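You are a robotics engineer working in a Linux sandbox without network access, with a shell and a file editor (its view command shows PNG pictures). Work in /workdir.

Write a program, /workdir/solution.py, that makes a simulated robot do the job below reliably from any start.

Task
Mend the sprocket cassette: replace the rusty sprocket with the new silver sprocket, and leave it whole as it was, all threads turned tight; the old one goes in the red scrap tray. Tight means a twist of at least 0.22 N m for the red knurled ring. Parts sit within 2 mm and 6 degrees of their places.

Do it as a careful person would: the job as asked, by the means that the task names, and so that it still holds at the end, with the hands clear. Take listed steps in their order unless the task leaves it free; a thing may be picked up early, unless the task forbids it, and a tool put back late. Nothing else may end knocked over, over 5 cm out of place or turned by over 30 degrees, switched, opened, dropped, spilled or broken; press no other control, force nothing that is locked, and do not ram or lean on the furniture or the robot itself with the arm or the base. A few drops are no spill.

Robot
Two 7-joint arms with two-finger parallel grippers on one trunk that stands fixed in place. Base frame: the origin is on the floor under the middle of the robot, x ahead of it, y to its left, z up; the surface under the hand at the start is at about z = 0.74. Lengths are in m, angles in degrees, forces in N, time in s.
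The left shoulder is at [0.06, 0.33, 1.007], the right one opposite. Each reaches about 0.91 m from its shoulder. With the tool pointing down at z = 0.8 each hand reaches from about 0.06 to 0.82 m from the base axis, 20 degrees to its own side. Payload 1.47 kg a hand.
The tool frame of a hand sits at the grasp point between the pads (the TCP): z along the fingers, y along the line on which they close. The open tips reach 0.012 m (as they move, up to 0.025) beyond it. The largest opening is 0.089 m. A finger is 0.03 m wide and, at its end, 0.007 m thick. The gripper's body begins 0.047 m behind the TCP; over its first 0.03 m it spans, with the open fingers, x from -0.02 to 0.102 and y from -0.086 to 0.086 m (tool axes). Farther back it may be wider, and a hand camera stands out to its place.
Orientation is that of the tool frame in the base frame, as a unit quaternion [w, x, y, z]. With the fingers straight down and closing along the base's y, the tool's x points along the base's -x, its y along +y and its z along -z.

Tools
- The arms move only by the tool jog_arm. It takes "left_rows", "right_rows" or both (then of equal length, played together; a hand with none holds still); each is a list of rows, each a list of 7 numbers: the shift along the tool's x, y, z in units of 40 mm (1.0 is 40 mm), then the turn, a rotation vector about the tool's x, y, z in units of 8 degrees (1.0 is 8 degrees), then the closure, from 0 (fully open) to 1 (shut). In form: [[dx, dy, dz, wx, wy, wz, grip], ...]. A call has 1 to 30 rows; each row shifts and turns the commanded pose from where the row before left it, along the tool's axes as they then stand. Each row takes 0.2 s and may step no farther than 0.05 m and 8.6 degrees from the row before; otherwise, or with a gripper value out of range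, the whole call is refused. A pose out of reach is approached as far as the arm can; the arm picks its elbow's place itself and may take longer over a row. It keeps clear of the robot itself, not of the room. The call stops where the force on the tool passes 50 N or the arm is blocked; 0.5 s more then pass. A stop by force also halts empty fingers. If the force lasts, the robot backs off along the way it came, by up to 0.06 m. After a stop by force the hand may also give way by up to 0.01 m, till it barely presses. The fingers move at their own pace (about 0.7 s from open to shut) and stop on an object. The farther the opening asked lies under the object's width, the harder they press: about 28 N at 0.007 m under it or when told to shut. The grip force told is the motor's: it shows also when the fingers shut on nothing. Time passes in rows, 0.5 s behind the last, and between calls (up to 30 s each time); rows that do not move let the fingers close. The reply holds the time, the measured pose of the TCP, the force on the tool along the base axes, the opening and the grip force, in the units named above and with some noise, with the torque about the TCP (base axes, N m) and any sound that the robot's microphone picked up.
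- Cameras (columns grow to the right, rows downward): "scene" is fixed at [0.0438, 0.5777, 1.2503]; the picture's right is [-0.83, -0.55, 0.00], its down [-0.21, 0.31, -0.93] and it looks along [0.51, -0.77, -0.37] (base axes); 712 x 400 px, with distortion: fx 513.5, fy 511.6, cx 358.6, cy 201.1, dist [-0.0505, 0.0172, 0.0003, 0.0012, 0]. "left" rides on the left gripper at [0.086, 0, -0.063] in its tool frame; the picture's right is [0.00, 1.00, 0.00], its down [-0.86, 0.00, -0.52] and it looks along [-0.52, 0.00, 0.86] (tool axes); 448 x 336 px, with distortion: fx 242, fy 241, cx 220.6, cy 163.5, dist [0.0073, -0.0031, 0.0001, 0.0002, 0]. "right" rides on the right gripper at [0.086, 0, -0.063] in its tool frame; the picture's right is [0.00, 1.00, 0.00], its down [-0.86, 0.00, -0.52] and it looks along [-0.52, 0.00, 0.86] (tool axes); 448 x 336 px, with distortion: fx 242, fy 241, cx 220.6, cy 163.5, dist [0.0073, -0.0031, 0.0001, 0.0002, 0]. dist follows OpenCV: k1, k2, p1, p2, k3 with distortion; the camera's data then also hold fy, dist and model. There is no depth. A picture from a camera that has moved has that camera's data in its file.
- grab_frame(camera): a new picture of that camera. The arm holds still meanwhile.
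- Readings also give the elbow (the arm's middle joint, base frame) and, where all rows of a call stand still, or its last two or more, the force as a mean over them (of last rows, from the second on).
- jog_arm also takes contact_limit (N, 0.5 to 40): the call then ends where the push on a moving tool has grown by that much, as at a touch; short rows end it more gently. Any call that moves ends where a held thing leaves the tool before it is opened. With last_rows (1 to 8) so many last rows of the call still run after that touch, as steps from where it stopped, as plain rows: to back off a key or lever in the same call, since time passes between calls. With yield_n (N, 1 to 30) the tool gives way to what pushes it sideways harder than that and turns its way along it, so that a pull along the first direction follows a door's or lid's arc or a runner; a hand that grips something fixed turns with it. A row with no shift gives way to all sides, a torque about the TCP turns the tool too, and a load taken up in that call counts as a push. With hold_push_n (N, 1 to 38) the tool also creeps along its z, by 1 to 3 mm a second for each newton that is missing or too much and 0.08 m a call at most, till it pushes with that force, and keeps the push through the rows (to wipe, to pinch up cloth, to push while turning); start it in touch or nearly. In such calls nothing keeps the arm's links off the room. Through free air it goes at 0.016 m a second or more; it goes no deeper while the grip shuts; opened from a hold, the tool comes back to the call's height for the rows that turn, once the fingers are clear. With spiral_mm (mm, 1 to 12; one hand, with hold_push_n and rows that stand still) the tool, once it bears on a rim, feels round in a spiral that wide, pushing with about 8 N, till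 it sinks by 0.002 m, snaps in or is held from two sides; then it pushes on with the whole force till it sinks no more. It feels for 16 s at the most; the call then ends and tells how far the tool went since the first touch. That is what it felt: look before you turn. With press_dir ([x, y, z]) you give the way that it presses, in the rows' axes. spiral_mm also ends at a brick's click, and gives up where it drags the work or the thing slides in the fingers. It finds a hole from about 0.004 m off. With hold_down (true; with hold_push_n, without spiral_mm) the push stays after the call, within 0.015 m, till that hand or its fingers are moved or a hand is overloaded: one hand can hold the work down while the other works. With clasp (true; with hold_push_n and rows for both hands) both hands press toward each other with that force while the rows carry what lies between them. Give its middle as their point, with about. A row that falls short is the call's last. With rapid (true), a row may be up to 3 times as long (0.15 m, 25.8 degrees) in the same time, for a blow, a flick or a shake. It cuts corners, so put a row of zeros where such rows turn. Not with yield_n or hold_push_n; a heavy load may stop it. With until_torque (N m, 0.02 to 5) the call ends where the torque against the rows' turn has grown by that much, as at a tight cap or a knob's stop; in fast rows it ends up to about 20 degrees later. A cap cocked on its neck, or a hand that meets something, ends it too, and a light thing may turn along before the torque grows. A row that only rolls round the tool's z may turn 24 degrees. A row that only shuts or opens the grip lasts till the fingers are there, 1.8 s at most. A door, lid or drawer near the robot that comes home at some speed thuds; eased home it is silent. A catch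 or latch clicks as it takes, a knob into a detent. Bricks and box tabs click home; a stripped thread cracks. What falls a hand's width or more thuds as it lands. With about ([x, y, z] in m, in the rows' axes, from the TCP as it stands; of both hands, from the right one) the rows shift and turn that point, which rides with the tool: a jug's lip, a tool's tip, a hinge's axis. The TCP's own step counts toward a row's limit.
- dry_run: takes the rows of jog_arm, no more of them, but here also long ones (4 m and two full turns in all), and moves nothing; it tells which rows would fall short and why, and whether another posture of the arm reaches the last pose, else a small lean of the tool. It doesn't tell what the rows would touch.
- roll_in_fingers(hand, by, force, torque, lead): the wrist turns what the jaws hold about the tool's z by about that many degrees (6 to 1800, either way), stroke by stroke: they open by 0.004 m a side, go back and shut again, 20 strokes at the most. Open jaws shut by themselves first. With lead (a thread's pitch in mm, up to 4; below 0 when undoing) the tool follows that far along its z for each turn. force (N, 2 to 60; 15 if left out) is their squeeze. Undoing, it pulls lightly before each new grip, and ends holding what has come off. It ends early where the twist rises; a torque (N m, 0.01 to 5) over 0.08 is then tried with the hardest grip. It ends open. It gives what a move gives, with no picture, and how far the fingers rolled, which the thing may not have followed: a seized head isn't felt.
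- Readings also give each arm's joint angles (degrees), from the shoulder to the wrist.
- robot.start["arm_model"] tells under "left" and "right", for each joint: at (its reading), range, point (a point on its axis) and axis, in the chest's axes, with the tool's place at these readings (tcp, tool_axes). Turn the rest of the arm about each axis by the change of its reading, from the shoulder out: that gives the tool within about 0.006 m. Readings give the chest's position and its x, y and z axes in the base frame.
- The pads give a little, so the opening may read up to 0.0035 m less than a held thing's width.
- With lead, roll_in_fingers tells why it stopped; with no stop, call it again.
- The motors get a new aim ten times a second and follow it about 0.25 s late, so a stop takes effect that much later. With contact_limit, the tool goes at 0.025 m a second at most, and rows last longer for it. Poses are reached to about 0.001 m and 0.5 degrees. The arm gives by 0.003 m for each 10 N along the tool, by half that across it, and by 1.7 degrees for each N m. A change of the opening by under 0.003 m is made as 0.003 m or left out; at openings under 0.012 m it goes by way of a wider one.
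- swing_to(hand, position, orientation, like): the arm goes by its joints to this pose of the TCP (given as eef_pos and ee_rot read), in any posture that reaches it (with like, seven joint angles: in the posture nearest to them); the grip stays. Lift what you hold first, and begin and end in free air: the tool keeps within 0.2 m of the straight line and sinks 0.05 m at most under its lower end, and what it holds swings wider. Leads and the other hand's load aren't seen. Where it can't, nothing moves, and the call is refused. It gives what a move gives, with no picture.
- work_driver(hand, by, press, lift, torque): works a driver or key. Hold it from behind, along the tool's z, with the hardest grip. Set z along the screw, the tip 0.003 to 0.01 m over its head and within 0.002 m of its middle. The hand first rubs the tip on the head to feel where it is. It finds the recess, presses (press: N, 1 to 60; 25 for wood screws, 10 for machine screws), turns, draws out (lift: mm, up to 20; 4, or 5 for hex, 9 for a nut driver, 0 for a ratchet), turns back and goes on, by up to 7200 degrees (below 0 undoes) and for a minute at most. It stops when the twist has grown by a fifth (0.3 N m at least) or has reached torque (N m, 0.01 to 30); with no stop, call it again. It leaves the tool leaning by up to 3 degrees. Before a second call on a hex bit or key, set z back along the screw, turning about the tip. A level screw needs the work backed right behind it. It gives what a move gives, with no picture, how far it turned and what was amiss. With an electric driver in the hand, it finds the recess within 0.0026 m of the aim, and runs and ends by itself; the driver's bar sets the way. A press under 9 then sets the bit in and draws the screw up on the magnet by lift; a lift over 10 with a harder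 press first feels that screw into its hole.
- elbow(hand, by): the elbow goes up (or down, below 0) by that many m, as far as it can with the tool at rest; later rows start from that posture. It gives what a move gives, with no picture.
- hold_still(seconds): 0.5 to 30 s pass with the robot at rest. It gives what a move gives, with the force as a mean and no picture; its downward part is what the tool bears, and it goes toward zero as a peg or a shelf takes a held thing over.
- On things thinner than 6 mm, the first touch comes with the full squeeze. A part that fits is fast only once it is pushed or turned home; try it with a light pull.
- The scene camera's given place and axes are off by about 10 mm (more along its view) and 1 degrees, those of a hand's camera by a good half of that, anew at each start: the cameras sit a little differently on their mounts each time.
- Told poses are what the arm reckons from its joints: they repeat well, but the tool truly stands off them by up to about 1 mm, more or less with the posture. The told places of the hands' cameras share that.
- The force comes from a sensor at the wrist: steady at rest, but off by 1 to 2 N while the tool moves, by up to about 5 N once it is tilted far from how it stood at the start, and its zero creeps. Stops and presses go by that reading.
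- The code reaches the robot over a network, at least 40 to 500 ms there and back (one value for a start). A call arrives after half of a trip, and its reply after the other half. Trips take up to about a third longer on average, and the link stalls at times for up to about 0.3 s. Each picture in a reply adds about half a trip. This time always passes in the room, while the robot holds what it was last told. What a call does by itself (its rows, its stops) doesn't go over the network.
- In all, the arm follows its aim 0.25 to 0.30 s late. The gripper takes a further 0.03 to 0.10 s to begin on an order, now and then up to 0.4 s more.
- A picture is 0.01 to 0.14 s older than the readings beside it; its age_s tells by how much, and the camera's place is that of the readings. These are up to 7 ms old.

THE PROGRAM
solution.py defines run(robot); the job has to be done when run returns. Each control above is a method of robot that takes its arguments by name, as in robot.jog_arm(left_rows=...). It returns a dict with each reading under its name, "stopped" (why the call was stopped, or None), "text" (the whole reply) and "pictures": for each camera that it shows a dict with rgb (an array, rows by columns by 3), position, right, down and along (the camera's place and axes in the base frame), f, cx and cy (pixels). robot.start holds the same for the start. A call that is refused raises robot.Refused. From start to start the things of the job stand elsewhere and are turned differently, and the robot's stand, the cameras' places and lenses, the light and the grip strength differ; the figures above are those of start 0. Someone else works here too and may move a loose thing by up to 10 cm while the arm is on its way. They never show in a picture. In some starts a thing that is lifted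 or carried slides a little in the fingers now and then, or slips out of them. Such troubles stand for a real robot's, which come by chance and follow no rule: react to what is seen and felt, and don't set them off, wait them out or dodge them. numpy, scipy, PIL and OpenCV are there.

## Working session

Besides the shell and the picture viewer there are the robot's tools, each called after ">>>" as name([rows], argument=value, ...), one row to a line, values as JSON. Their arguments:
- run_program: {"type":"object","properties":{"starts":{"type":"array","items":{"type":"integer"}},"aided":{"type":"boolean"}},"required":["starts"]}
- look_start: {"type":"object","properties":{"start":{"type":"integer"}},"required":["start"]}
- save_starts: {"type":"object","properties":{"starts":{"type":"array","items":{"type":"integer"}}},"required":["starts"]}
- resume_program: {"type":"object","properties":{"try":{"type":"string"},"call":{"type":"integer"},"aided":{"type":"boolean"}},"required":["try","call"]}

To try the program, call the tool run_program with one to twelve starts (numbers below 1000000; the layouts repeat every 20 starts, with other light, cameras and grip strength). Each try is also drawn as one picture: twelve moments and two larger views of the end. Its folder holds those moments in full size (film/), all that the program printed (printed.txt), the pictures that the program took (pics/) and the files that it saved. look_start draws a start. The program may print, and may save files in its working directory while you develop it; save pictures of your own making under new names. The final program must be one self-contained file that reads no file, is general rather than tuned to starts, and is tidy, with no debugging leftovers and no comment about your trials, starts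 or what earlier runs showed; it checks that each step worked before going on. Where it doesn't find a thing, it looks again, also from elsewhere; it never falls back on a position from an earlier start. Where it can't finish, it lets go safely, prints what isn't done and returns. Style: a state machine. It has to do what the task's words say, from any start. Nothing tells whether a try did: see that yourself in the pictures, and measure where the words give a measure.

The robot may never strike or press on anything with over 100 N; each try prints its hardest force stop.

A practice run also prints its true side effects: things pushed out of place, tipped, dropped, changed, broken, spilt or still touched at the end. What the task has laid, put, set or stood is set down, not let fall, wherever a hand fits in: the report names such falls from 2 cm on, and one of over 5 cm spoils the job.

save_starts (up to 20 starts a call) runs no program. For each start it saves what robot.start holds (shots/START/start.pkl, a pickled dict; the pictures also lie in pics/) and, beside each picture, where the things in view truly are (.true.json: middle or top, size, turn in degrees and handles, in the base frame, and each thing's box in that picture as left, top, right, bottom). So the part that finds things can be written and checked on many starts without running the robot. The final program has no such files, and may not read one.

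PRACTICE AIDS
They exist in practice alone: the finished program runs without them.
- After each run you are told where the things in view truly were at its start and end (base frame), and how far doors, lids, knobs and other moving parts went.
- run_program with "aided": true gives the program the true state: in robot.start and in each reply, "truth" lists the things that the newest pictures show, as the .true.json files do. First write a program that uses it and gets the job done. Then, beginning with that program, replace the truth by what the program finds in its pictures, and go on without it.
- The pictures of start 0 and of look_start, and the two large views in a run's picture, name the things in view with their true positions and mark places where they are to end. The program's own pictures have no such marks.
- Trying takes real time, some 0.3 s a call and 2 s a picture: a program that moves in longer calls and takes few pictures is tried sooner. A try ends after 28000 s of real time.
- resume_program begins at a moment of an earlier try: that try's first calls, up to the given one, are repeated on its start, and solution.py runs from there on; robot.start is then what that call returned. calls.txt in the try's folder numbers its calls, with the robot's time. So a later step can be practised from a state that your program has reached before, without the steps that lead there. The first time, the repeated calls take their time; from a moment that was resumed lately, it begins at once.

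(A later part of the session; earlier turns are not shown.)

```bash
        arm.move(at(arm.place, arm.place[2] + 0.002))
        for _ in range(2):
            self.regrip_ring(sum(arm.yaw_range(self.hub)) / 2 + 40)
            for _ in range(18):
                arm.twist(-2.5)
                twists = []
                for _ in range(4):
                    arm.read(self.robot.hold_still(seconds=0.5))
                    twists.append(arm.torque[2])
                arm.look()  #DBG
                log("   twist", arm.yaw, twists, np.mean(twists), arm.gap * 1000, arm.squeeze, arm.force, TRUTH.get("red knurled ring", {}).get("yaw"))  #DBG
        arm.open(ring.width + 0.012)
        self.tight = True
        return self.choose

    # ------------------------------------------------------------ the sprockets

    def pull(self):
        """Draw the top part off the hub."""
        arm, part = self.use(self.main), self.part
        yaw = self.in_range(self.hub, 0.0) + 25 * arm.sign
        self.travel(at(self.hub, self.high), yaw)
        over = self.feel_top(part, 0.0)
        if abs(over) > 0.002:
            raise Trouble(f"the {part.name} is not on top of the stack")
        arm.take(part, Sighting(at(self.hub, self.top + part.seat + over), turn_z(self.hub_yaw())))
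        if arm.feel(self.top + HUB_RIM + 0.008 - arm.held().place[2] - 2 * (self.top + HUB_RIM + 0.008 - arm.held().place[2]), limit=15.0):
            arm.open(part.width + 0.012)
            raise Trouble(f"the {part.name} sticks on the hub")
        self.stack.remove(part)
        arm.rise(self.high)
        if arm.inspect_load() and part.home_yaw is None:
            part.home_yaw = arm.held().yaw
            self.clues += [(part.teeth, part.home_yaw), (SPLINES, part.home_yaw)]
            log("   hub yaw", self.hub_yaw())  #DBG
        return self.choose

    def seat_yaw(self, part):
        """The turn that fits the splines and is nearest to how the part sat before."""
        yaw = self.hub_yaw()
        return yaw if part.home_yaw is None else part.home_yaw + wrap(yaw - part.home_yaw, 360 / SPLINES)

    def fitting_pose(self, z, nudge=(0, 0, 0)):
        """The hand's place, yaw and lean that put the held part over the hub, with its top at z."""
        arm, part = self.main, self.main.load
        held, (low, high) = arm.held(), arm.yaw_range(self.hub)
        if part is self.ring:
            turn = self.in_range(self.hub, arm.yaw) - arm.yaw
        else:
            whole = wrap(self.seat_yaw(part) + nudge[2] - held.yaw)
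            turns = [whole + k * 360 / SPLINES for k in sorted(range(-12, 13), key=lambda k: (k % SPLINES != 0, abs(k)))]
            turn = next(t for t in turns if low - 20 <= arm.yaw + t <= high + 20)
        axes = turn_z(held.yaw + turn) @ arm.grasp.axes.T
        yaw, lean = yaw_and_lean(axes, arm.yaw + turn)
        if np.linalg.norm(lean) < 2.5:
            lean = UPRIGHT
        offset = arm.grasp.place - np.array([nudge[0], nudge[1], 0]) / 1000
        return at(self.hub, z) - tool_axes(yaw, lean) @ offset, yaw, lean

    def fit(self):
        """Lower the held part onto the hub, let go, and feel that it lies where it should."""
        arm, part = self.main, self.part
        rest = RING_FREE if part is self.ring else 0.0
        for nudge in NUDGES:
            self.travel(at(self.hub, self.high + 0.003), self.fitting_pose(self.high)[1])
            if not arm.inspect_load():
                raise Trouble(f"the {part.name} cannot be made out in the fingers")
            place, yaw, lean = self.fitting_pose(self.top + HUB_RIM + part.height + 0.005, nudge)
            arm.move(at(place, arm.place[2]), yaw, lean)
            arm.settle(place, yaw, lean)
            log("   aim error", (arm.place - place) * 1000, arm.yaw - yaw)  #DBG
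            arm.feel(arm.held().place[2] - (self.top + part.seat + rest) + 0.004)
            over = arm.held().place[2] - (self.top + part.seat + rest)
            log("   lowered", part.name, nudge, "over", over * 1000, arm.force, arm.torque)  #DBG
            if over < 0.0013:
                break
            arm.feel(-0.006, limit=15.0)
            arm.rise(self.high + 0.003)
        else:
            raise Trouble(f"the {part.name} does not go onto the hub")
        self.stack.append(part)
        over = self.feel_top(part, rest) - rest
        if abs(over) > 0.0012:
            arm.take(part, Sighting(at(self.hub, self.top + part.seat + rest + over), turn_z(self.hub_yaw())))
            self.stack.remove(part)
            arm.feel(-0.02, limit=15.0)
            raise Trouble(f"the {part.name} does not lie on its seat")
        arm.move(at(arm.place, arm.place[2] + 0.002))
        return self.choose

    # ------------------------------------------------------------ at the table

    def search(self, part):
        last = None if part.seen is None else part.seen.place
        for view in self.lookouts(last):
            seen = self.find_loose(part, view, self.hub, 0.45)
            if seen:
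                part.seen = seen
                return
        raise Trouble(f"the {part.name} is not in sight")

    def fetch(self):
        """Pick a loose part up."""
        part = self.part
        self.arm.open()
        if part.seen is None:
            self.search(part)
        place = part.seen.place
        arm = self.main if part is not self.rusty or self.reaches(self.main, self.tray[0]) else self.other(self.main)
        arm = self.use(arm if self.reaches(arm, place) else self.other(arm))
        if not self.reaches(arm, place):
            raise Trouble(f"the {part.name} lies out of reach")
        arm.open()
        if arm.mount is None:
            self.measure_camera(part)

        def dislike(yaw):
            if arm is not self.main or part in (self.ring, self.rusty) or not part.oriented:
                return 0
            low, high = arm.yaw_range(self.hub)
            yaw += wrap(self.seat_yaw(part) - part.seen.yaw)
            return 8 * all(not low - 10 < yaw + whole < high + 10 for whole in (-360, 0, 360))

        yaw = self.best_yaw(place, dislike)
        self.travel(place + [0, 0, 0.07], yaw)
        view = arm.look()
        seen = self.find_loose(part, view, place, 0.015)
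        if seen is None:
            self.search(part)
            return self.choose
        part.seen = seen = part.orient(view, seen, part.seen.yaw if part.oriented else None)
        log("   seen", part.name, seen.place * 1000, seen.yaw, seen.tilt, seen.quality)  #DBG
        if not part.oriented:
            part.oriented = True
            if dislike(yaw):
                return self.choose
        top = arm.touch(part, seen.place)
        if abs(top - seen.place[2]) > 0.003:
            arm.rise(top + 0.07)
            raise Trouble(f"the {part.name} is not where it was seen")
        arm.take(part, Sighting(at(seen.place, top), turn_z(seen.yaw)))
        part.seen = None
        arm.feel(-0.012, limit=15.0)
        arm.rise(top + 0.06)
        arm.inspect_load()
        return self.choose

    def measure_camera(self, part):
        """Calibrate the helping arm's camera on a loose part."""
        arm, views, place = self.arm, [], part.seen.place
        low, high = arm.yaw_range(place)
        yaws = np.linspace(max(low, -100), min(high, 100), 3)
        for back, z, yaw in [(0, 0.13, yaw) for yaw in yaws] + [(0.06, 0.17, yaws[2]), (0.05, 0.15, yaws[0])]:
            arm.rise(self.high) if not views else None
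            arm.move(arm.nearest(place + [-back, 0, z + (0.05 if not views else 0)]), yaw)
            views.append(arm.look())
        arm.mount, axis, _ = calibrate(views, [(part, place[2])], place)
        part.seen.place = at(axis, place[2])

    def put(self, floor):
        """Set the held part down on a surface at that height and draw the hand back."""
        arm, part = self.arm, self.arm.load
        above = arm.place[2]
        arm.move(arm.place - [0, 0, arm.held().place[2] - part.height - floor - 0.018], stride=0.02)
        arm.feel(0.026)
        seen = arm.held()
        log("   put", part.name, "over floor", (seen.place[2] - part.height - floor) * 1000, arm.force)  #DBG
        if abs(seen.place[2] - part.height - floor) > 0.006:
            arm.rise(above)
            raise Trouble(f"the {part.name} does not come down where it should")
        arm.open(part.width + 0.009)
        part.seen, part.oriented = Sighting(at(seen.place, floor + part.height), turn_z(seen.yaw)), True
        arm.move(part.seen.place + [0, 0, 0.07], stride=0.01)
        view = arm.look()
        seen = part.find(view, part.seen.place, 0.015, [part.seen.place[2]], part.seen)
        log("   lies", seen and (seen.place * 1000, seen.yaw, seen.tilt, seen.quality), "expected", part.seen.place * 1000, part.seen.yaw)  #DBG
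        return view, seen

    def lay_down(self):
        """Lay the held part on bare table, where the arm that needs it next can reach it."""
        arm, part = self.arm, self.part
        arms = self.arms if part is self.rusty or arm is not self.main else [arm]
        if not self.free_spots(arms):
            self.bare[:] = False
            for view in self.lookouts():
                self.map_table(view)
                if self.free_spots(arms):
                    break
            else:
                raise Trouble("there is no room on the table")
        spot = self.free_spots(arms)[0]
        self.travel(at(spot, self.table + 0.125), self.best_yaw(spot))
        patch = Grid(spot, 0.045, 0.003)
        bare, seen, _ = bare_table(arm.look(past_load=True), patch, self.table, arm.wood)
        log("   spot", spot, "seen", seen.mean(), "not bare", (seen & ~bare).mean())  #DBG
        if (seen & ~bare & (patch.distance(spot) < 0.045)).mean() > 0.03:
            self.bare[:] = False
            raise Trouble("something lies on the chosen spot")
        self.put(self.table)
        return self.choose

    def scrap(self):
        """Set the rusty sprocket down in the middle of the tray."""
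        arm = self.arm
        for height in (0.2, 0.13):
            middle, way = self.tray
            yaw = self.best_yaw(middle, lambda yaw: 6 * math.cos(math.radians(yaw - way)) ** 2)
            self.travel(at(middle, self.table + height), yaw)
            found = find_tray(arm.look(past_load=True), middle, self.table)
            log("   tray", found)  #DBG
            if found is None:
                found = next(filter(None, (find_tray(v, self.hub, self.table) for v in self.lookouts())), None)
            if found is None:
                raise Trouble("the scrap tray is not in sight")
            if found[2] or apart(found[0], middle) > 0.025 or height > 0.15:
                self.tray = found[:2]
            if apart(self.tray[0], middle) > 0.02 or height > 0.15 and not found[2]:
                raise Trouble("the scrap tray is not where it was")
        arm.move(at(self.tray[0] + arm.place[:2] - arm.held().place[:2], arm.place[2]))
        view, seen = self.put(self.table + TRAY_FLOOR)
        if seen:
            round_it, visible = view.sample(view.project(circle(0.038) + at(seen.place, self.table + TRAY_FLOOR))[None])
            self.scrapped = (redness(round_it)[visible] > 0.4).mean() > 0.8
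        if not self.scrapped:
            raise Trouble("the rusty sprocket is not seen in the tray")
        return self.choose

    def find_fallen(self):
        arm = self.arm
        part = arm.load
        arm.open()
        part.seen, part.oriented = None, False
        arm.look()  #DBG
        self.robot.grab_frame(camera="scene")  #DBG
        return self.choose

    # ------------------------------------------------------------ the end

    def finish(self):
        self.stow(self.main)
        print("The cassette is mended and the rusty sprocket lies in the scrap tray.")
        return None

    def give_up(self):
        print("Not done.")
        return None


def run(robot):
    Repair(robot).run()
E
cat > dbg.py <<'E'

TRUTH = {}
CLOCK = [0.0]
def _fmt(x):
    if isinstance(x, (float, np.floating)): return f"{x:.4f}".rstrip("0") if abs(x) < 1 else f"{x:.2f}"
    if isinstance(x, (list, tuple, np.ndarray)): return "[" + " ".join(_fmt(y) for y in x) + "]"
    return str(x)
def _write(*a):
    with open("log.txt", "a") as f: f.write(f"{CLOCK[0]:6.1f} " + " ".join(_fmt(x) for x in a) + "\n")
def log(*a): _write(*a)
def log_call(arm, reply, n, limits):
    CLOCK[0] = reply["time_s"]
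    skip = ('left_eef','left_ee_','right_eef','right_ee_','chest','left_elbow','right_elbow','time_s','left_ft','right_ft','left_torque','right_torque','left_finger','right_finger','left_joint a','right_joint a','left_mean','right_mean')
    t = [l for l in reply['text'].split('\n') if not l.startswith(skip) and 'joints allow' not in l and 'changed by as much' not in l]
    _write("      .", arm.side[0], n, arm.place * 1000, arm.yaw, arm.lean.round(1), "roll", round(arm.roll), "F", arm.force, "T", arm.torque, "gap", arm.gap * 1000, arm.squeeze, "STOP" if reply["stopped"] else "", " | ".join(t)[:300])
PICS = [0]
def log_truth(reply):
    PICS[0] += 1
    out = []
    for x in reply.get("truth") or []:
        old = TRUTH.get(x["name"]); TRUTH[x["name"]] = x
        if "centre" in x and (old is None or any(old.get(k) != x.get(k) for k in ("centre", "yaw", "tilt"))):
            out.append(f"{x['name']} {x['centre']} y{x.get('yaw')} t{x.get('tilt')}")
    _write("      PIC", PICS[0], "; ".join(out))
_print = print
def print(*a):
    _write("PRINT", *a); _print(f"{CLOCK[0]:.0f}s", *a)
E
cat > build.py <<'E'
import sys
parts=['head','p1_vision','p2_outline','p2b_parts','p3_find','p4_arm','p5_job']
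src=''.join(open(f'/workdir/dev/{p}.py').read().rstrip('\n')+'\n\n' for p in parts).rstrip()+'\n'
import re
src=re.sub(r'\n{4,}','\n\n\n',src)
if 'final' in sys.argv: src=''.join(l for l in src.splitlines(True) if '#DBG' not in l)
else: src+=open('/workdir/dev/dbg.py').read()
for a in sys.argv[1:]:
    if a.endswith('.py'): src+='\n'+open(a).read()
compile(src,'solution.py','exec'); open('/workdir/solution.py','w').write(src); print(len(src.splitlines()),'lines')
E
python3 - <<'E'
s=open('p2b_parts.py').read()
s=s.replace("        self.home_yaw = None ","        self.oriented = False       # whether that sighting tells its whole turn\n        self.home_yaw = None ")
open('p2b_parts.py','w').write(s)
s=open('p5_job.py').read()
s=s.replace("arm.feel(self.top + HUB_RIM + 0.008 - arm.held().place[2] - 2 * (self.top + HUB_RIM + 0.008 - arm.held().place[2]), limit=15.0)","arm.feel(part.seat - HUB_RIM - 0.008, limit=15.0)")
open('p5_job.py','w').write(s)
E
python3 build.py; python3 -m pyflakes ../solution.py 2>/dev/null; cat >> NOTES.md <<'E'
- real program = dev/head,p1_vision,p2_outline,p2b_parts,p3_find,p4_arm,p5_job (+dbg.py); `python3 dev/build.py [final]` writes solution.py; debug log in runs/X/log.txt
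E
```

```text
1274 lines
```

>>> run_program(starts=[0,2,11,16], aided=true)

```text
start 0: the program ran to its end; ended at 405 s after 274 calls; force stops 0; side effects: cassette middle is still touched; picture: runs/012_start0/film.png
truly, at the start (base frame, m): new silver sprocket middle [0.504, 0.053, 0.766], turned -73.0 degrees; gold sprocket middle [0.53, -0.07, 0.879], turned -90.0 degrees; black sprocket middle [0.53, -0.07, 0.884], turned -90.0 degrees; red knurled ring middle [0.53, -0.07, 0.888], turned -90.0 degrees; rusty sprocket middle [0.53, -0.07, 0.874], turned -90.0 degrees; scrap tray top [0.445, -0.216, 0.744], turned -64.0 degrees; sprocket board middle [0.518, 0.137, 0.754], turned -73.0 degrees; red scrap tray middle [0.445, -0.216, 0.752], turned -64.0 degrees; red peg cap middle [0.505, 0.318, 0.763], turned -90.0 degrees; brass striker ring middle [0.551, 0.318, 0.763], turned -90.0 degrees; red peg cap middle [0.505, 0.37, 0.763], turned -90.0 degrees
truly, at the end (base frame, m): new silver sprocket middle [0.53, -0.069, 0.874], turned -90.0 degrees; gold sprocket middle [0.53, -0.071, 0.925], turned -92.0 degrees; black sprocket middle [0.363, -0.09, 0.742], turned -65.0 degrees; red knurled ring middle [0.395, -0.006, 0.746], turned 26.0 degrees; rusty sprocket middle [0.445, -0.216, 0.746], turned -49.0 degrees; scrap tray top [0.445, -0.216, 0.744], turned -64.0 degrees; red scrap tray middle [0.445, -0.216, 0.752], turned -64.0 degrees; sprocket board middle [0.518, 0.137, 0.754], turned -73.0 degrees; cassette leaflet middle [0.818, 0.003, 0.873], turned -88.0 degrees; red peg cap middle [0.505, 0.37, 0.763], turned -90.0 degrees; red peg cap middle [0.505, 0.318, 0.763], turned -90.0 degrees; brass striker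 ring middle [0.551, 0.318, 0.763], turned -90.0 degrees; brass striker ring middle [0.551, 0.37, 0.763], turned -90.0 degrees
402s fit: the gold sprocket does not go onto the hub
403s fit: the gold sprocket cannot be made out in the fingers
403s fit: the gold sprocket cannot be made out in the fingers
403s fit: the gold sprocket cannot be made out in the fingers
403s fit: the gold sprocket cannot be made out in the fingers
403s fit: the gold sprocket cannot be made out in the fingers
403s Not done.

start 2: the program ran to its end; ended at 742 s after 526 calls; force stops 0; side effects: cassette middle is still touched; picture: runs/012_start2/film.png
truly, at the start (base frame, m): new silver sprocket middle [0.543, 0.233, 0.766], turned -99.0 degrees; gold sprocket middle [0.58, 0.08, 0.879], turned -90.0 degrees; black sprocket middle [0.58, 0.08, 0.884], turned -90.0 degrees; red knurled ring middle [0.58, 0.08, 0.888], turned -90.0 degrees; rusty sprocket middle [0.58, 0.08, 0.874], turned -90.0 degrees; scrap tray top [0.56, -0.144, 0.744], turned -99.0 degrees; red scrap tray middle [0.56, -0.144, 0.752], turned -99.0 degrees
truly, at the end (base frame, m): new silver sprocket middle [0.58, 0.08, 0.874], turned -90.0 degrees; gold sprocket middle [0.579, 0.08, 0.927], turned -93.0 degrees; red knurled ring middle [0.445, 0.016, 0.746], turned 132.0 degrees; rusty sprocket middle [0.56, -0.145, 0.746], turned -136.0 degrees; scrap tray top [0.56, -0.144, 0.744], turned -99.0 degrees; sprocket board middle [0.593, 0.303, 0.754], turned -99.0 degrees; red scrap tray middle [0.56, -0.144, 0.752], turned -99.0 degrees; cassette leaflet middle [0.86, 0.045, 0.873], turned -98.0 degrees
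237s scrap: the scrap tray is not where it was
397s fit: the gold sprocket does not go onto the hub
507s fit: the gold sprocket does not go onto the hub
611s fit: the gold sprocket does not go onto the hub
710s fit: the gold sprocket cannot be made out in the fingers
710s fit: the gold sprocket cannot be made out in the fingers
742s fit: the gold sprocket cannot be made out in the fingers
742s Not done.

start 11: the program ran to its end; ended at 744 s after 562 calls; force stops 0; side effects: none; picture: runs/012_start11/film.png
truly, at the start (base frame, m): new silver sprocket middle [0.518, 0.093, 0.766], turned -127.0 degrees; gold sprocket middle [0.68, -0.02, 0.879], turned -90.0 degrees; black sprocket middle [0.68, -0.02, 0.884], turned -90.0 degrees; red knurled ring middle [0.68, -0.02, 0.888], turned -90.0 degrees; rusty sprocket middle [0.68, -0.02, 0.874], turned -90.0 degrees; scrap tray top [0.563, -0.119, 0.744], turned -85.0 degrees
truly, at the end (base frame, m): new silver sprocket middle [0.68, -0.019, 0.874], turned -90.0 degrees; gold sprocket middle [0.68, -0.019, 0.879], turned -90.0 degrees; black sprocket middle [0.68, -0.02, 0.884], turned -90.0 degrees; red knurled ring middle [0.68, -0.02, 0.888], turned 135.0 degrees; rusty sprocket middle [0.564, -0.12, 0.746], turned -1.0 degrees; scrap tray top [0.563, -0.119, 0.744], turned -85.0 degrees
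744s The cassette is mended and the rusty sprocket lies in the scrap tray.

start 16: the program ran to its end; ended at 342 s after 219 calls; force stops 0; side effects: none; picture: runs/012_start16/film.png
truly, at the start (base frame, m): new silver sprocket middle [0.63, 0.215, 0.766], turned -78.0 degrees; gold sprocket middle [0.68, 0.08, 0.879], turned -90.0 degrees; black sprocket middle [0.68, 0.08, 0.884], turned -90.0 degrees; red knurled ring middle [0.68, 0.08, 0.888], turned -90.0 degrees; rusty sprocket middle [0.68, 0.08, 0.874], turned -90.0 degrees; scrap tray top [0.692, -0.122, 0.744], turned -95.0 degrees
truly, at the end (base frame, m): new silver sprocket middle [0.63, 0.215, 0.766], turned -78.0 degrees; gold sprocket middle [0.524, 0.216, 0.742], turned -120.0 degrees; black sprocket middle [0.537, 0.125, 0.742], turned -128.0 degrees; red knurled ring middle [0.568, -0.019, 0.746], turned 178.0 degrees; rusty sprocket middle [0.501, 0.04, 0.742], turned -138.0 degrees; scrap tray top [0.692, -0.122, 0.744], turned -95.0 degrees; red scrap tray middle [0.692, -0.122, 0.752], turned -95.0 degrees; sprocket board middle [0.652, 0.297, 0.754], turned -78.0 degrees
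272s fetch: the rusty sprocket is not in enough pictures
286s fetch: the rusty sprocket is not in enough pictures
300s fetch: the rusty sprocket is not in enough pictures
314s fetch: the rusty sprocket is not in enough pictures
328s fetch: the rusty sprocket is not in enough pictures
342s fetch: the rusty sprocket is not in enough pictures
342s Not done.
```

```bash
cd /workdir; grep -v '  \. [lr] ' runs/012_start0/log.txt | cut -c1-260 | sed -n '1,135p'
```

```text
   0.0 STATE find_cassette 
   5.7       PIC 1 new silver sprocket [0.504, 0.053, 0.766] y-73.0 t0; gold sprocket [0.53, -0.07, 0.879] y-90.0 t0; black sprocket [0.53, -0.07, 0.884] y-90.0 t0; red knurled ring [0.53, -0.07, 0.888] y-90.0 t0; rusty sprocket [0.53, -0.07, 0.874] y-90.0 t0;
   5.7    guess [0.5245 -0.0795] ring [[0.5356 -0.0719 0.8904] 0.8583] cone [[0.5308 -0.0723 0.8571] 0.8263]
   5.7 STATE choose 
   5.7 STATE measure_cassette 
   7.8       PIC 2 red peg cap [0.505, 0.37, 0.763] y-90.0 t0; red peg cap [0.505, 0.318, 0.763] y-90.0 t0; brass striker ring [0.551, 0.37, 0.763] y-90.0 t0; brass striker ring [0.551, 0.318, 0.763] y-90.0 t0
   9.4       PIC 3 red peg cap [0.505, 0.37, 0.763] y-90.0 t0; red peg cap [0.505, 0.318, 0.763] y-90.0 t0; brass striker ring [0.551, 0.37, 0.763] y-90.0 t0
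  12.3       PIC 4 red peg cap [0.505, 0.37, 0.763] y-90.0 t0; red peg cap [0.505, 0.318, 0.763] y-90.0 t0; brass striker ring [0.551, 0.318, 0.763] y-90.0 t0; brass striker ring [0.551, 0.37, 0.763] y-90.0 t0
  15.3       PIC 5 red peg cap [0.505, 0.37, 0.763] y-90.0 t0; red peg cap [0.505, 0.318, 0.763] y-90.0 t0; brass striker ring [0.551, 0.318, 0.763] y-90.0 t0; brass striker ring [0.551, 0.37, 0.763] y-90.0 t0
  18.2       PIC 6 red peg cap [0.505, 0.37, 0.763] y-90.0 t0; red peg cap [0.505, 0.318, 0.763] y-90.0 t0; brass striker ring [0.551, 0.318, 0.763] y-90.0 t0; brass striker ring [0.551, 0.37, 0.763] y-90.0 t0
  19.9       PIC 7 red peg cap [0.505, 0.37, 0.763] y-90.0 t0; red peg cap [0.505, 0.318, 0.763] y-90.0 t0; brass striker ring [0.551, 0.318, 0.763] y-90.0 t0
  19.9    calibrated [-0.279 -0.258 0.0067 1.16 1.62 -1.21 -5.03 2.12 -5.11 -0.0893] [[0.6735 0.6066 0.5679 0.6204 0.6633 0.6778] [0.6222 0.6465 0.5449 0.52 0.5843 0.5216]]
  27.3    touch red ring found-expected 0.328
  28.4    calibrated [-0.2758 -0.2549 0.0107 1.17 1.78 -1.49 -0.0021 -0.0028 5.04 -0.131] [[0.6721 0.6271 0.5741 0.6182 0.6594 0.6711] [0.6213 0.6478 0.5485 0.5226 0.5839 0.5158]]
  28.4    hub [530.56 -69.75] top 894.93 phase -0.1563
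  28.4 STATE choose 
  28.4 STATE survey 
  38.6       PIC 8 red peg cap [0.505, 0.37, 0.763] y-90.0 t0; red peg cap [0.505, 0.318, 0.763] y-90.0 t0; brass striker ring [0.551, 0.37, 0.763] y-90.0 t0; brass striker ring [0.551, 0.318, 0.763] y-90.0 t0
  38.6    tray [[0.4455 -0.2157] 115.56] silver [0.5051 0.0535 0.7708]
  38.6 STATE choose 
  38.6 STATE unscrew red ring
  46.6    touch red ring found-expected -2.90
 140.3       PIC 9 red knurled ring [0.53, -0.07, 0.926] y28.0 t0; red peg cap [0.505, 0.37, 0.763] y-90.0 t0; red peg cap [0.505, 0.318, 0.763] y-90.0 t0; brass striker ring [0.551, 0.37, 0.763] y-90.0 t0
 140.3    in hand red ring offset [-1.04 -0.1598 13.55] moved [0.7287 -0.624 0.1256] tilt [-1.41 -0.0423] q 0.946 at [0.5312 -0.0698 0.9321]
 140.3 STATE choose red ring
 140.3 STATE lay_down red ring
 144.0       PIC 10 red knurled ring [0.394, -0.006, 0.845] y26.0 t0; brass striker ring [0.551, 0.318, 0.763] y-90.0 t0; red peg cap [0.505, 0.37, 0.763] y-90.0 t0; dome board [0.567, 0.344, 0.752] y-90.0 t0; brass striker ring [0.551, 0.37, 0.763] y-90.0 t0;
 144.0    spot [0.3946 -0.0057] seen 0.9313 not bare 0.
 149.4    put red ring over floor -0.3812 [-0.5 0.1 0.6]
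 152.6       PIC 11 red knurled ring [0.395, -0.006, 0.746] y26.0 t0; red peg cap [0.505, 0.318, 0.763] y-90.0 t0; brass striker ring [0.551, 0.318, 0.763] y-90.0 t0; red peg cap [0.505, 0.37, 0.763] y-90.0 t0; brass striker ring [0.551, 0.37, 0.763] y-90.0 t0
 152.6    lies [[396.30 -6.58 752.00] -0.0512 0.3589 0.9528] expected [396.45 -6.04 752.73] 0.8714
 152.6 STATE choose red ring
 152.6 STATE pull black sprocket
 160.7    touch black sprocket found-expected -0.0917
 168.4       PIC 12 black sprocket [0.53, -0.069, 0.92] y-90.0 t0; red peg cap [0.505, 0.318, 0.763] y-90.0 t0; brass striker ring [0.551, 0.318, 0.763] y-90.0 t0; brass striker ring [0.551, 0.37, 0.763] y-90.0 t0
 168.4    notch black sprocket 0.2647 0.0957 yaw 149.93 expected -0.1563
 168.4    in hand black sprocket offset [0.0072 0.1474 17.86] moved [0.084 0.4512 0.3079] tilt [-0.2549 -0.1921] q 0.8719 at [0.5305 -0.0688 0.9228]
 168.4    hub yaw 29.84
 168.4 STATE choose black sprocket
 168.4 STATE lay_down black sprocket
 172.3       PIC 13 black sprocket [0.363, -0.09, 0.845] y-65.0 t0; red peg cap [0.505, 0.37, 0.763] y-90.0 t0; red peg cap [0.505, 0.318, 0.763] y-90.0 t0; brass striker ring [0.551, 0.318, 0.763] y-90.0 t0
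 172.3    spot [0.3626 -0.0897] seen 0.8273 not bare 0.
 177.5    put black sprocket over floor 0.0154 [-0.1 0.2 0.1]
 180.8       PIC 14 black sprocket [0.363, -0.09, 0.742] y-65.0 t0; red peg cap [0.505, 0.37, 0.763] y-90.0 t0; red peg cap [0.505, 0.318, 0.763] y-90.0 t0; brass striker ring [0.551, 0.37, 0.763] y-90.0 t0; brass striker ring [0.551, 0.318, 0.763] y-90.0 t0
 180.8    lies [[363.22 -90.28 745.78] 174.47 0.232 0.9653] expected [363.07 -88.89 745.33] 174.43
 180.8 STATE choose black sprocket
 180.8 STATE pull gold sprocket
 189.3    touch gold sprocket found-expected 0.1527
 197.3       PIC 15 gold sprocket [0.53, -0.07, 0.921] y-90.0 t1; red peg cap [0.505, 0.37, 0.763] y-90.0 t0; red peg cap [0.505, 0.318, 0.763] y-90.0 t0; brass striker ring [0.551, 0.37, 0.763] y-90.0 t0
 197.3    notch gold sprocket 0.3606 -0.195 yaw -90.20 expected 29.84
 197.3    in hand gold sprocket offset [0.3052 -0.2632 16.33] moved [-0.6483 -0.6005 0.8878] tilt [-0.5782 0.1888] q 0.8693 at [0.5298 -0.0697 0.9244]
 197.3    hub yaw 269.84
 197.3 STATE choose gold sprocket
 197.3 STATE lay_down gold sprocket
 201.9       PIC 16 gold sprocket [0.294, -0.15, 0.846] y-65.0 t0; red peg cap [0.505, 0.37, 0.763] y-90.0 t0; red peg cap [0.505, 0.318, 0.763] y-90.0 t0; brass striker ring [0.551, 0.318, 0.763] y-90.0 t0
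 201.9    spot [0.2946 -0.1497] seen 0.769 not bare 0.
 207.0    put gold sprocket over floor 0.9418 [-0.3 0.2 0.2]
 210.2       PIC 17 gold sprocket [0.294, -0.149, 0.742] y-65.0 t0; red peg cap [0.505, 0.37, 0.763] y-90.0 t0; red peg cap [0.505, 0.318, 0.763] y-90.0 t0; brass striker ring [0.551, 0.37, 0.763] y-90.0 t0; brass striker ring [0.551, 0.318, 0.763] y-90.0 t0
 210.2    lies [[294.60 -149.37 745.87] -65.05 0.0969 0.9716] expected [294.19 -149.33 745.33] -65.13
 210.2 STATE choose gold sprocket
 210.2 STATE pull rusty sprocket
 219.4    touch rusty sprocket found-expected 0.4527
 228.3       PIC 18 rusty sprocket [0.53, -0.07, 0.92] y-90.0 t1; red peg cap [0.505, 0.37, 0.763] y-90.0 t0; red peg cap [0.505, 0.318, 0.763] y-90.0 t0; brass striker ring [0.551, 0.37, 0.763] y-90.0 t0
 228.3    notch rusty sprocket 0.305 -1.00 yaw -11.66 expected -90.16
 228.3    in hand rusty sprocket offset [-0.1824 0.0447 17.34] moved [0.1584 0.2626 0.1812] tilt [-1.32 -0.2528] q 0.9081 at [0.5308 -0.0696 0.9231]
 228.3    hub yaw 269.84
 228.3 STATE choose rusty sprocket
 228.3 STATE scrap rusty sprocket
 230.8       PIC 19 rusty sprocket [0.445, -0.217, 0.92] y-50.0 t1; red peg cap [0.505, 0.37, 0.763] y-90.0 t0; red peg cap [0.505, 0.318, 0.763] y-90.0 t0; brass striker ring [0.551, 0.318, 0.763] y-90.0 t0
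 230.8    tray [[0.4458 -0.2158] 115.71 True]
 232.6       PIC 20 rusty sprocket [0.446, -0.216, 0.851] y-49.0 t1; red peg cap [0.505, 0.37, 0.763] y-90.0 t0; red peg cap [0.505, 0.318, 0.763] y-90.0 t0; brass striker ring [0.551, 0.37, 0.763] y-90.0 t0; brass striker ring [0.551, 0.318, 0.763] y-90.0 t0
 232.6    tray [[0.4459 -0.2158] 115.56 True]
 238.9    put rusty sprocket over floor 0.0349 [-0.3 0. 0.3]
 242.1       PIC 21 rusty sprocket [0.445, -0.216, 0.746] y-49.0 t0; red peg cap [0.505, 0.37, 0.763] y-90.0 t0; red peg cap [0.505, 0.318, 0.763] y-90.0 t0; brass striker ring [0.551, 0.37, 0.763] y-90.0 t0; brass striker ring [0.551, 0.318, 0.763] y-90.0 t0
 242.1    lies [[446.03 -216.49 749.05] 29.38 0.5696 0.7708] expected [445.79 -216.03 749.33] 29.03
 242.1 STATE choose rusty sprocket
 242.1 STATE fetch silver sprocket
 250.3       PIC 22 red peg cap [0.505, 0.37, 0.763] y-90.0 t0; brass striker ring [0.551, 0.37, 0.763] y-90.0 t0
 250.3    notch silver sprocket 0.4159 0.0089 yaw -72.83 expected None
 250.3    seen silver sprocket [504.39 53.85 770.09] -72.83 0.3502 0.9953
 255.5    touch silver sprocket found-expected -1.05
 263.8       PIC 23 new silver sprocket [0.504, 0.054, 0.809] y-72.0 t0; red peg cap [0.505, 0.318, 0.763] y-90.0 t0; brass striker ring [0.551, 0.318, 0.763] y-90.0 t0; red peg cap [0.505, 0.37, 0.763] y-90.0 t0; brass striker ring [0.551, 0.37, 0.763] y-90.0
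 263.8    notch silver sprocket 0.3675 0.3395 yaw -72.64 expected -72.72
 263.8    in hand silver sprocket offset [-0.2481 -0.12 16.38] moved [0.2121 -0.2932 0.5807] tilt [-0.2085 0.3348] q 0.9826 at [0.5046 0.0537 0.8127]
 263.8 STATE choose silver sprocket
 263.8 STATE fit silver sprocket
 267.6       PIC 24 new silver sprocket [0.53, -0.07, 0.923] y-90.0 t0; red peg cap [0.505, 0.318, 0.763] y-90.0 t0; brass striker ring [0.551, 0.318, 0.763] y-90.0 t0; brass striker ring [0.551, 0.37, 0.763] y-90.0 t0
 267.6    notch silver sprocket 0.377 -1.06 yaw -89.93 expected -90.09
 267.6    in hand silver sprocket offset [-0.2474 0.3573 16.41] moved [0.4146 0.2362 -0.0296] tilt [-0.0828 0.1931] q 0.9707 at [0.5307 -0.07 0.9265]
 270.6    aim error [-0.1311 0.2095 0.36] -0.0314
 273.9    lowered silver sprocket [0 0 0] over 0.5612 [-0.3 0. 0.3] [-0.03 -0.03 0.]
 280.1    touch silver sprocket found-expected 0.3527
 281.2 STATE choose silver sprocket
 281.2 STATE fetch gold sprocket
 288.3       PIC 25 new silver sprocket [0.53, -0.069, 0.874] y-90.0 t0; red peg cap [0.505, 0.37, 0.763] y-90.0 t0; red peg cap [0.505, 0.318, 0.763] y-90.0 t0; brass striker ring [0.551, 0.318, 0.763] y-90.0 t0
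 288.3    notch gold sprocket 0.3479 -0.0497 yaw -65.06 expected -65.13
 288.3    seen gold sprocket [294.49 -149.35 745.82] -65.06 0.1782 0.9599
 293.3    touch gold sprocket found-expected -0.6476
 301.4       PIC 26 gold sprocket [0.294, -0.15, 0.785] y-65.0 t2; red peg cap [0.505, 0.37, 0.763] y-90.0 t0; red peg cap [0.505, 0.318, 0.763] y-90.0 t0; brass striker ring [0.551, 0.37, 0.763] y-90.0 t0; brass striker ring [0.551, 0.318, 0.763] y-90.0 t0
 301.4    notch gold sprocket 0.3313 -0.1685 yaw -64.93 expected -65.06
 301.4    in hand gold sprocket offset [-0.1401 -0.1198 16.51] moved [-0.1955 -0.4626 1.82] tilt [-0.8316 1.44] q 0.8588 at [0.294 -0.1497 0.7886]
 301.4 STATE choose gold sprocket
 301.4 STATE fit gold sprocket
 306.1       PIC 27 gold sprocket [0.531, -0.069, 0.923] y-90.0 t1; red peg cap [0.505, 0.37, 0.763] y-90.0 t0; red peg cap [0.505, 0.318, 0.763] y-90.0 t0; brass striker ring [0.551, 0.37, 0.763] y-90.0 t0
 306.1    notch gold sprocket 0.3219 -0.0364 yaw -89.93 expected -90.00
 306.1    in hand gold sprocket offset [0.8696 0.0901 16.65] moved [-0.8167 0.63 -0.1307] tilt [-0.0471 0.711] q 0.8933 at [0.5304 -0.0686 0.9273]
 316.8    aim error [0.4949 0.3135 -0.675] -0.1301
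 318.7    lowered gold sprocket [0 0 0] over 8.22 [0.1 0.5 0.6] [-0.02 -0.05 0.02]
 321.1       PIC 28 gold sprocket [0.531, -0.071, 0.924] y-90.0 t6; red peg cap [0.505, 0.37, 0.763] y-90.0 t0; red peg cap [0.505, 0.318, 0.763] y-90.0 t0; brass striker ring [0.551, 0.318, 0.763] y-90.0 t0; brass striker ring [0.551, 0.37, 0.763] y-90.0 t0
 321.1    notch gold sprocket 0.3539 -0.2841 yaw -90.09 expected -90.29
 321.1    in hand gold sprocket offset [-1.41 -0.233 17.02] moved [1.90 -1.30 -0.3822] tilt [5.72 -0.6367] q 0.8135 at [0.5322 -0.0707 0.927]
 330.3    aim error [0.2629 0.0682 0.8534] 0.0344
 332.7    lowered gold sprocket [0 0 0] over 1.64 [-1.00 -0.4 0.7] [-0.04 -0.06 0.01]
 335.1       PIC 29 gold sprocket [0.529, -0.069, 0.924] y-90.0 t5; red peg cap [0.505, 0.37, 0.763] y-90.0 t0; red peg cap [0.505, 0.318, 0.763] y-90.0 t0; brass striker ring [0.551, 0.318, 0.763] y-90.0 t0; brass striker ring [0.551, 0.37, 0.763] y-90.0 t0
 335.1    notch gold sprocket 0.3285 -0.0014 yaw -90.00 expected -90.19
 335.1    in hand gold sprocket offset [-0.9159 -0.232 17.05] moved [-0.4392 0.2189 -0.0232] tilt [5.20 -0.7401] q 0.8201 at [0.5296 -0.0694 0.9276]
 345.8    aim error [0.2534 -0.0783 -0.5316] 0.2366
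 347.8    lowered gold sprocket [0 0 2.80] over 8.17 [-0.9 -0.3 0.2] [-0.04 -0.05 0.01]
 351.3       PIC 30 gold sprocket [0.531, -0.07, 0.924] y-90.0 t6; red peg cap [0.505, 0.37, 0.763] y-90.0 t0; red peg cap [0.505, 0.318, 0.763] y-90.0 t0; brass striker ring [0.551, 0.318, 0.763] y-90.0 t0; brass striker ring [0.551, 0.37, 0.763] y-90.0 t0
 351.3    notch gold sprocket 0.3463 -0.3457 yaw -89.88 expected -89.89
 351.3    in hand gold sprocket offset [-0.8553 -0.152 17.11] moved [-0.019 0.099 -0.0672] tilt [6.36 -1.20] q 0.7809 at [0.5313 -0.0696 0.9268]
 354.6    aim error [-0.1243 0.2482 -0.7518] -0.0625
 356.7    lowered gold sprocket [0 0 -2.80] over 7.16 [-0.4 0.3 0.7] [-0.02 -0.08 0.03]
 360.2       PIC 31 gold sprocket [0.53, -0.071, 0.924] y-90.0 t8; red peg cap [0.505, 0.37, 0.763] y-90.0 t0; red peg cap [0.505, 0.318, 0.763] y-90.0 t0; brass striker ring [0.551, 0.318, 0.763] y-90.0 t0; brass striker ring [0.551, 0.37, 0.763] y-90.0 t0
 360.2    notch gold sprocket 0.3545 -0.1289 yaw -90.06 expected -90.38
 360.2    in hand gold sprocket offset [-0.2081 0.1047 16.45] moved [-0.4602 0.5196 0.6666] tilt [7.87 -1.47] q 0.8005 at [0.5308 -0.0707 0.9272]
 363.3    aim error [-0.2425 -0.1659 -0.0779] -0.0915
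 365.3    lowered gold sprocket [0.9 0 0] over 8.11 [-1.30 0.6 0.3] [-0.02 -0.09 0.01]
 367.7       PIC 32 gold sprocket [0.528, -0.07, 0.924] y-90.0 t12; red peg cap [0.505, 0.37, 0.763] y-90.0 t0; red peg cap [0.505, 0.318, 0.763] y-90.0 t0; brass striker ring [0.551, 0.318, 0.763] y-90.0 t0; brass striker ring [0.551, 0.37, 0.763] y-90.0 t0
 367.7    notch gold sprocket 0.3345 -0.1074 yaw -90.64 expected -90.66
 367.7    in hand gold sprocket offset [-0.4955 0.0653 16.94] moved [0.2357 -0.1694 -0.4845] tilt [11.36 -2.34] q 0.8625 at [0.5287 -0.0696 0.9273]
 371.1    aim error [0.1192 -0.1648 -0.6955] -0.1336
 373.0    lowered gold sprocket [-0.9 0 0] over 9.60 [-0.9 0.2 0.1] [-0.04 -0.1 0.01]
 376.7       PIC 33 gold sprocket [0.53, -0.07, 0.923] y-90.0 t20; red peg cap [0.505, 0.37, 0.763] y-90.0 t0; red peg cap [0.505, 0.318, 0.763] y-90.0 t0; brass striker ring [0.551, 0.318, 0.763] y-90.0 t0; brass striker ring [0.551, 0.37, 0.763] y-90.0 t0
 376.7    notch gold sprocket 0.2652 -0.0337 yaw -89.57 expected -90.27
```

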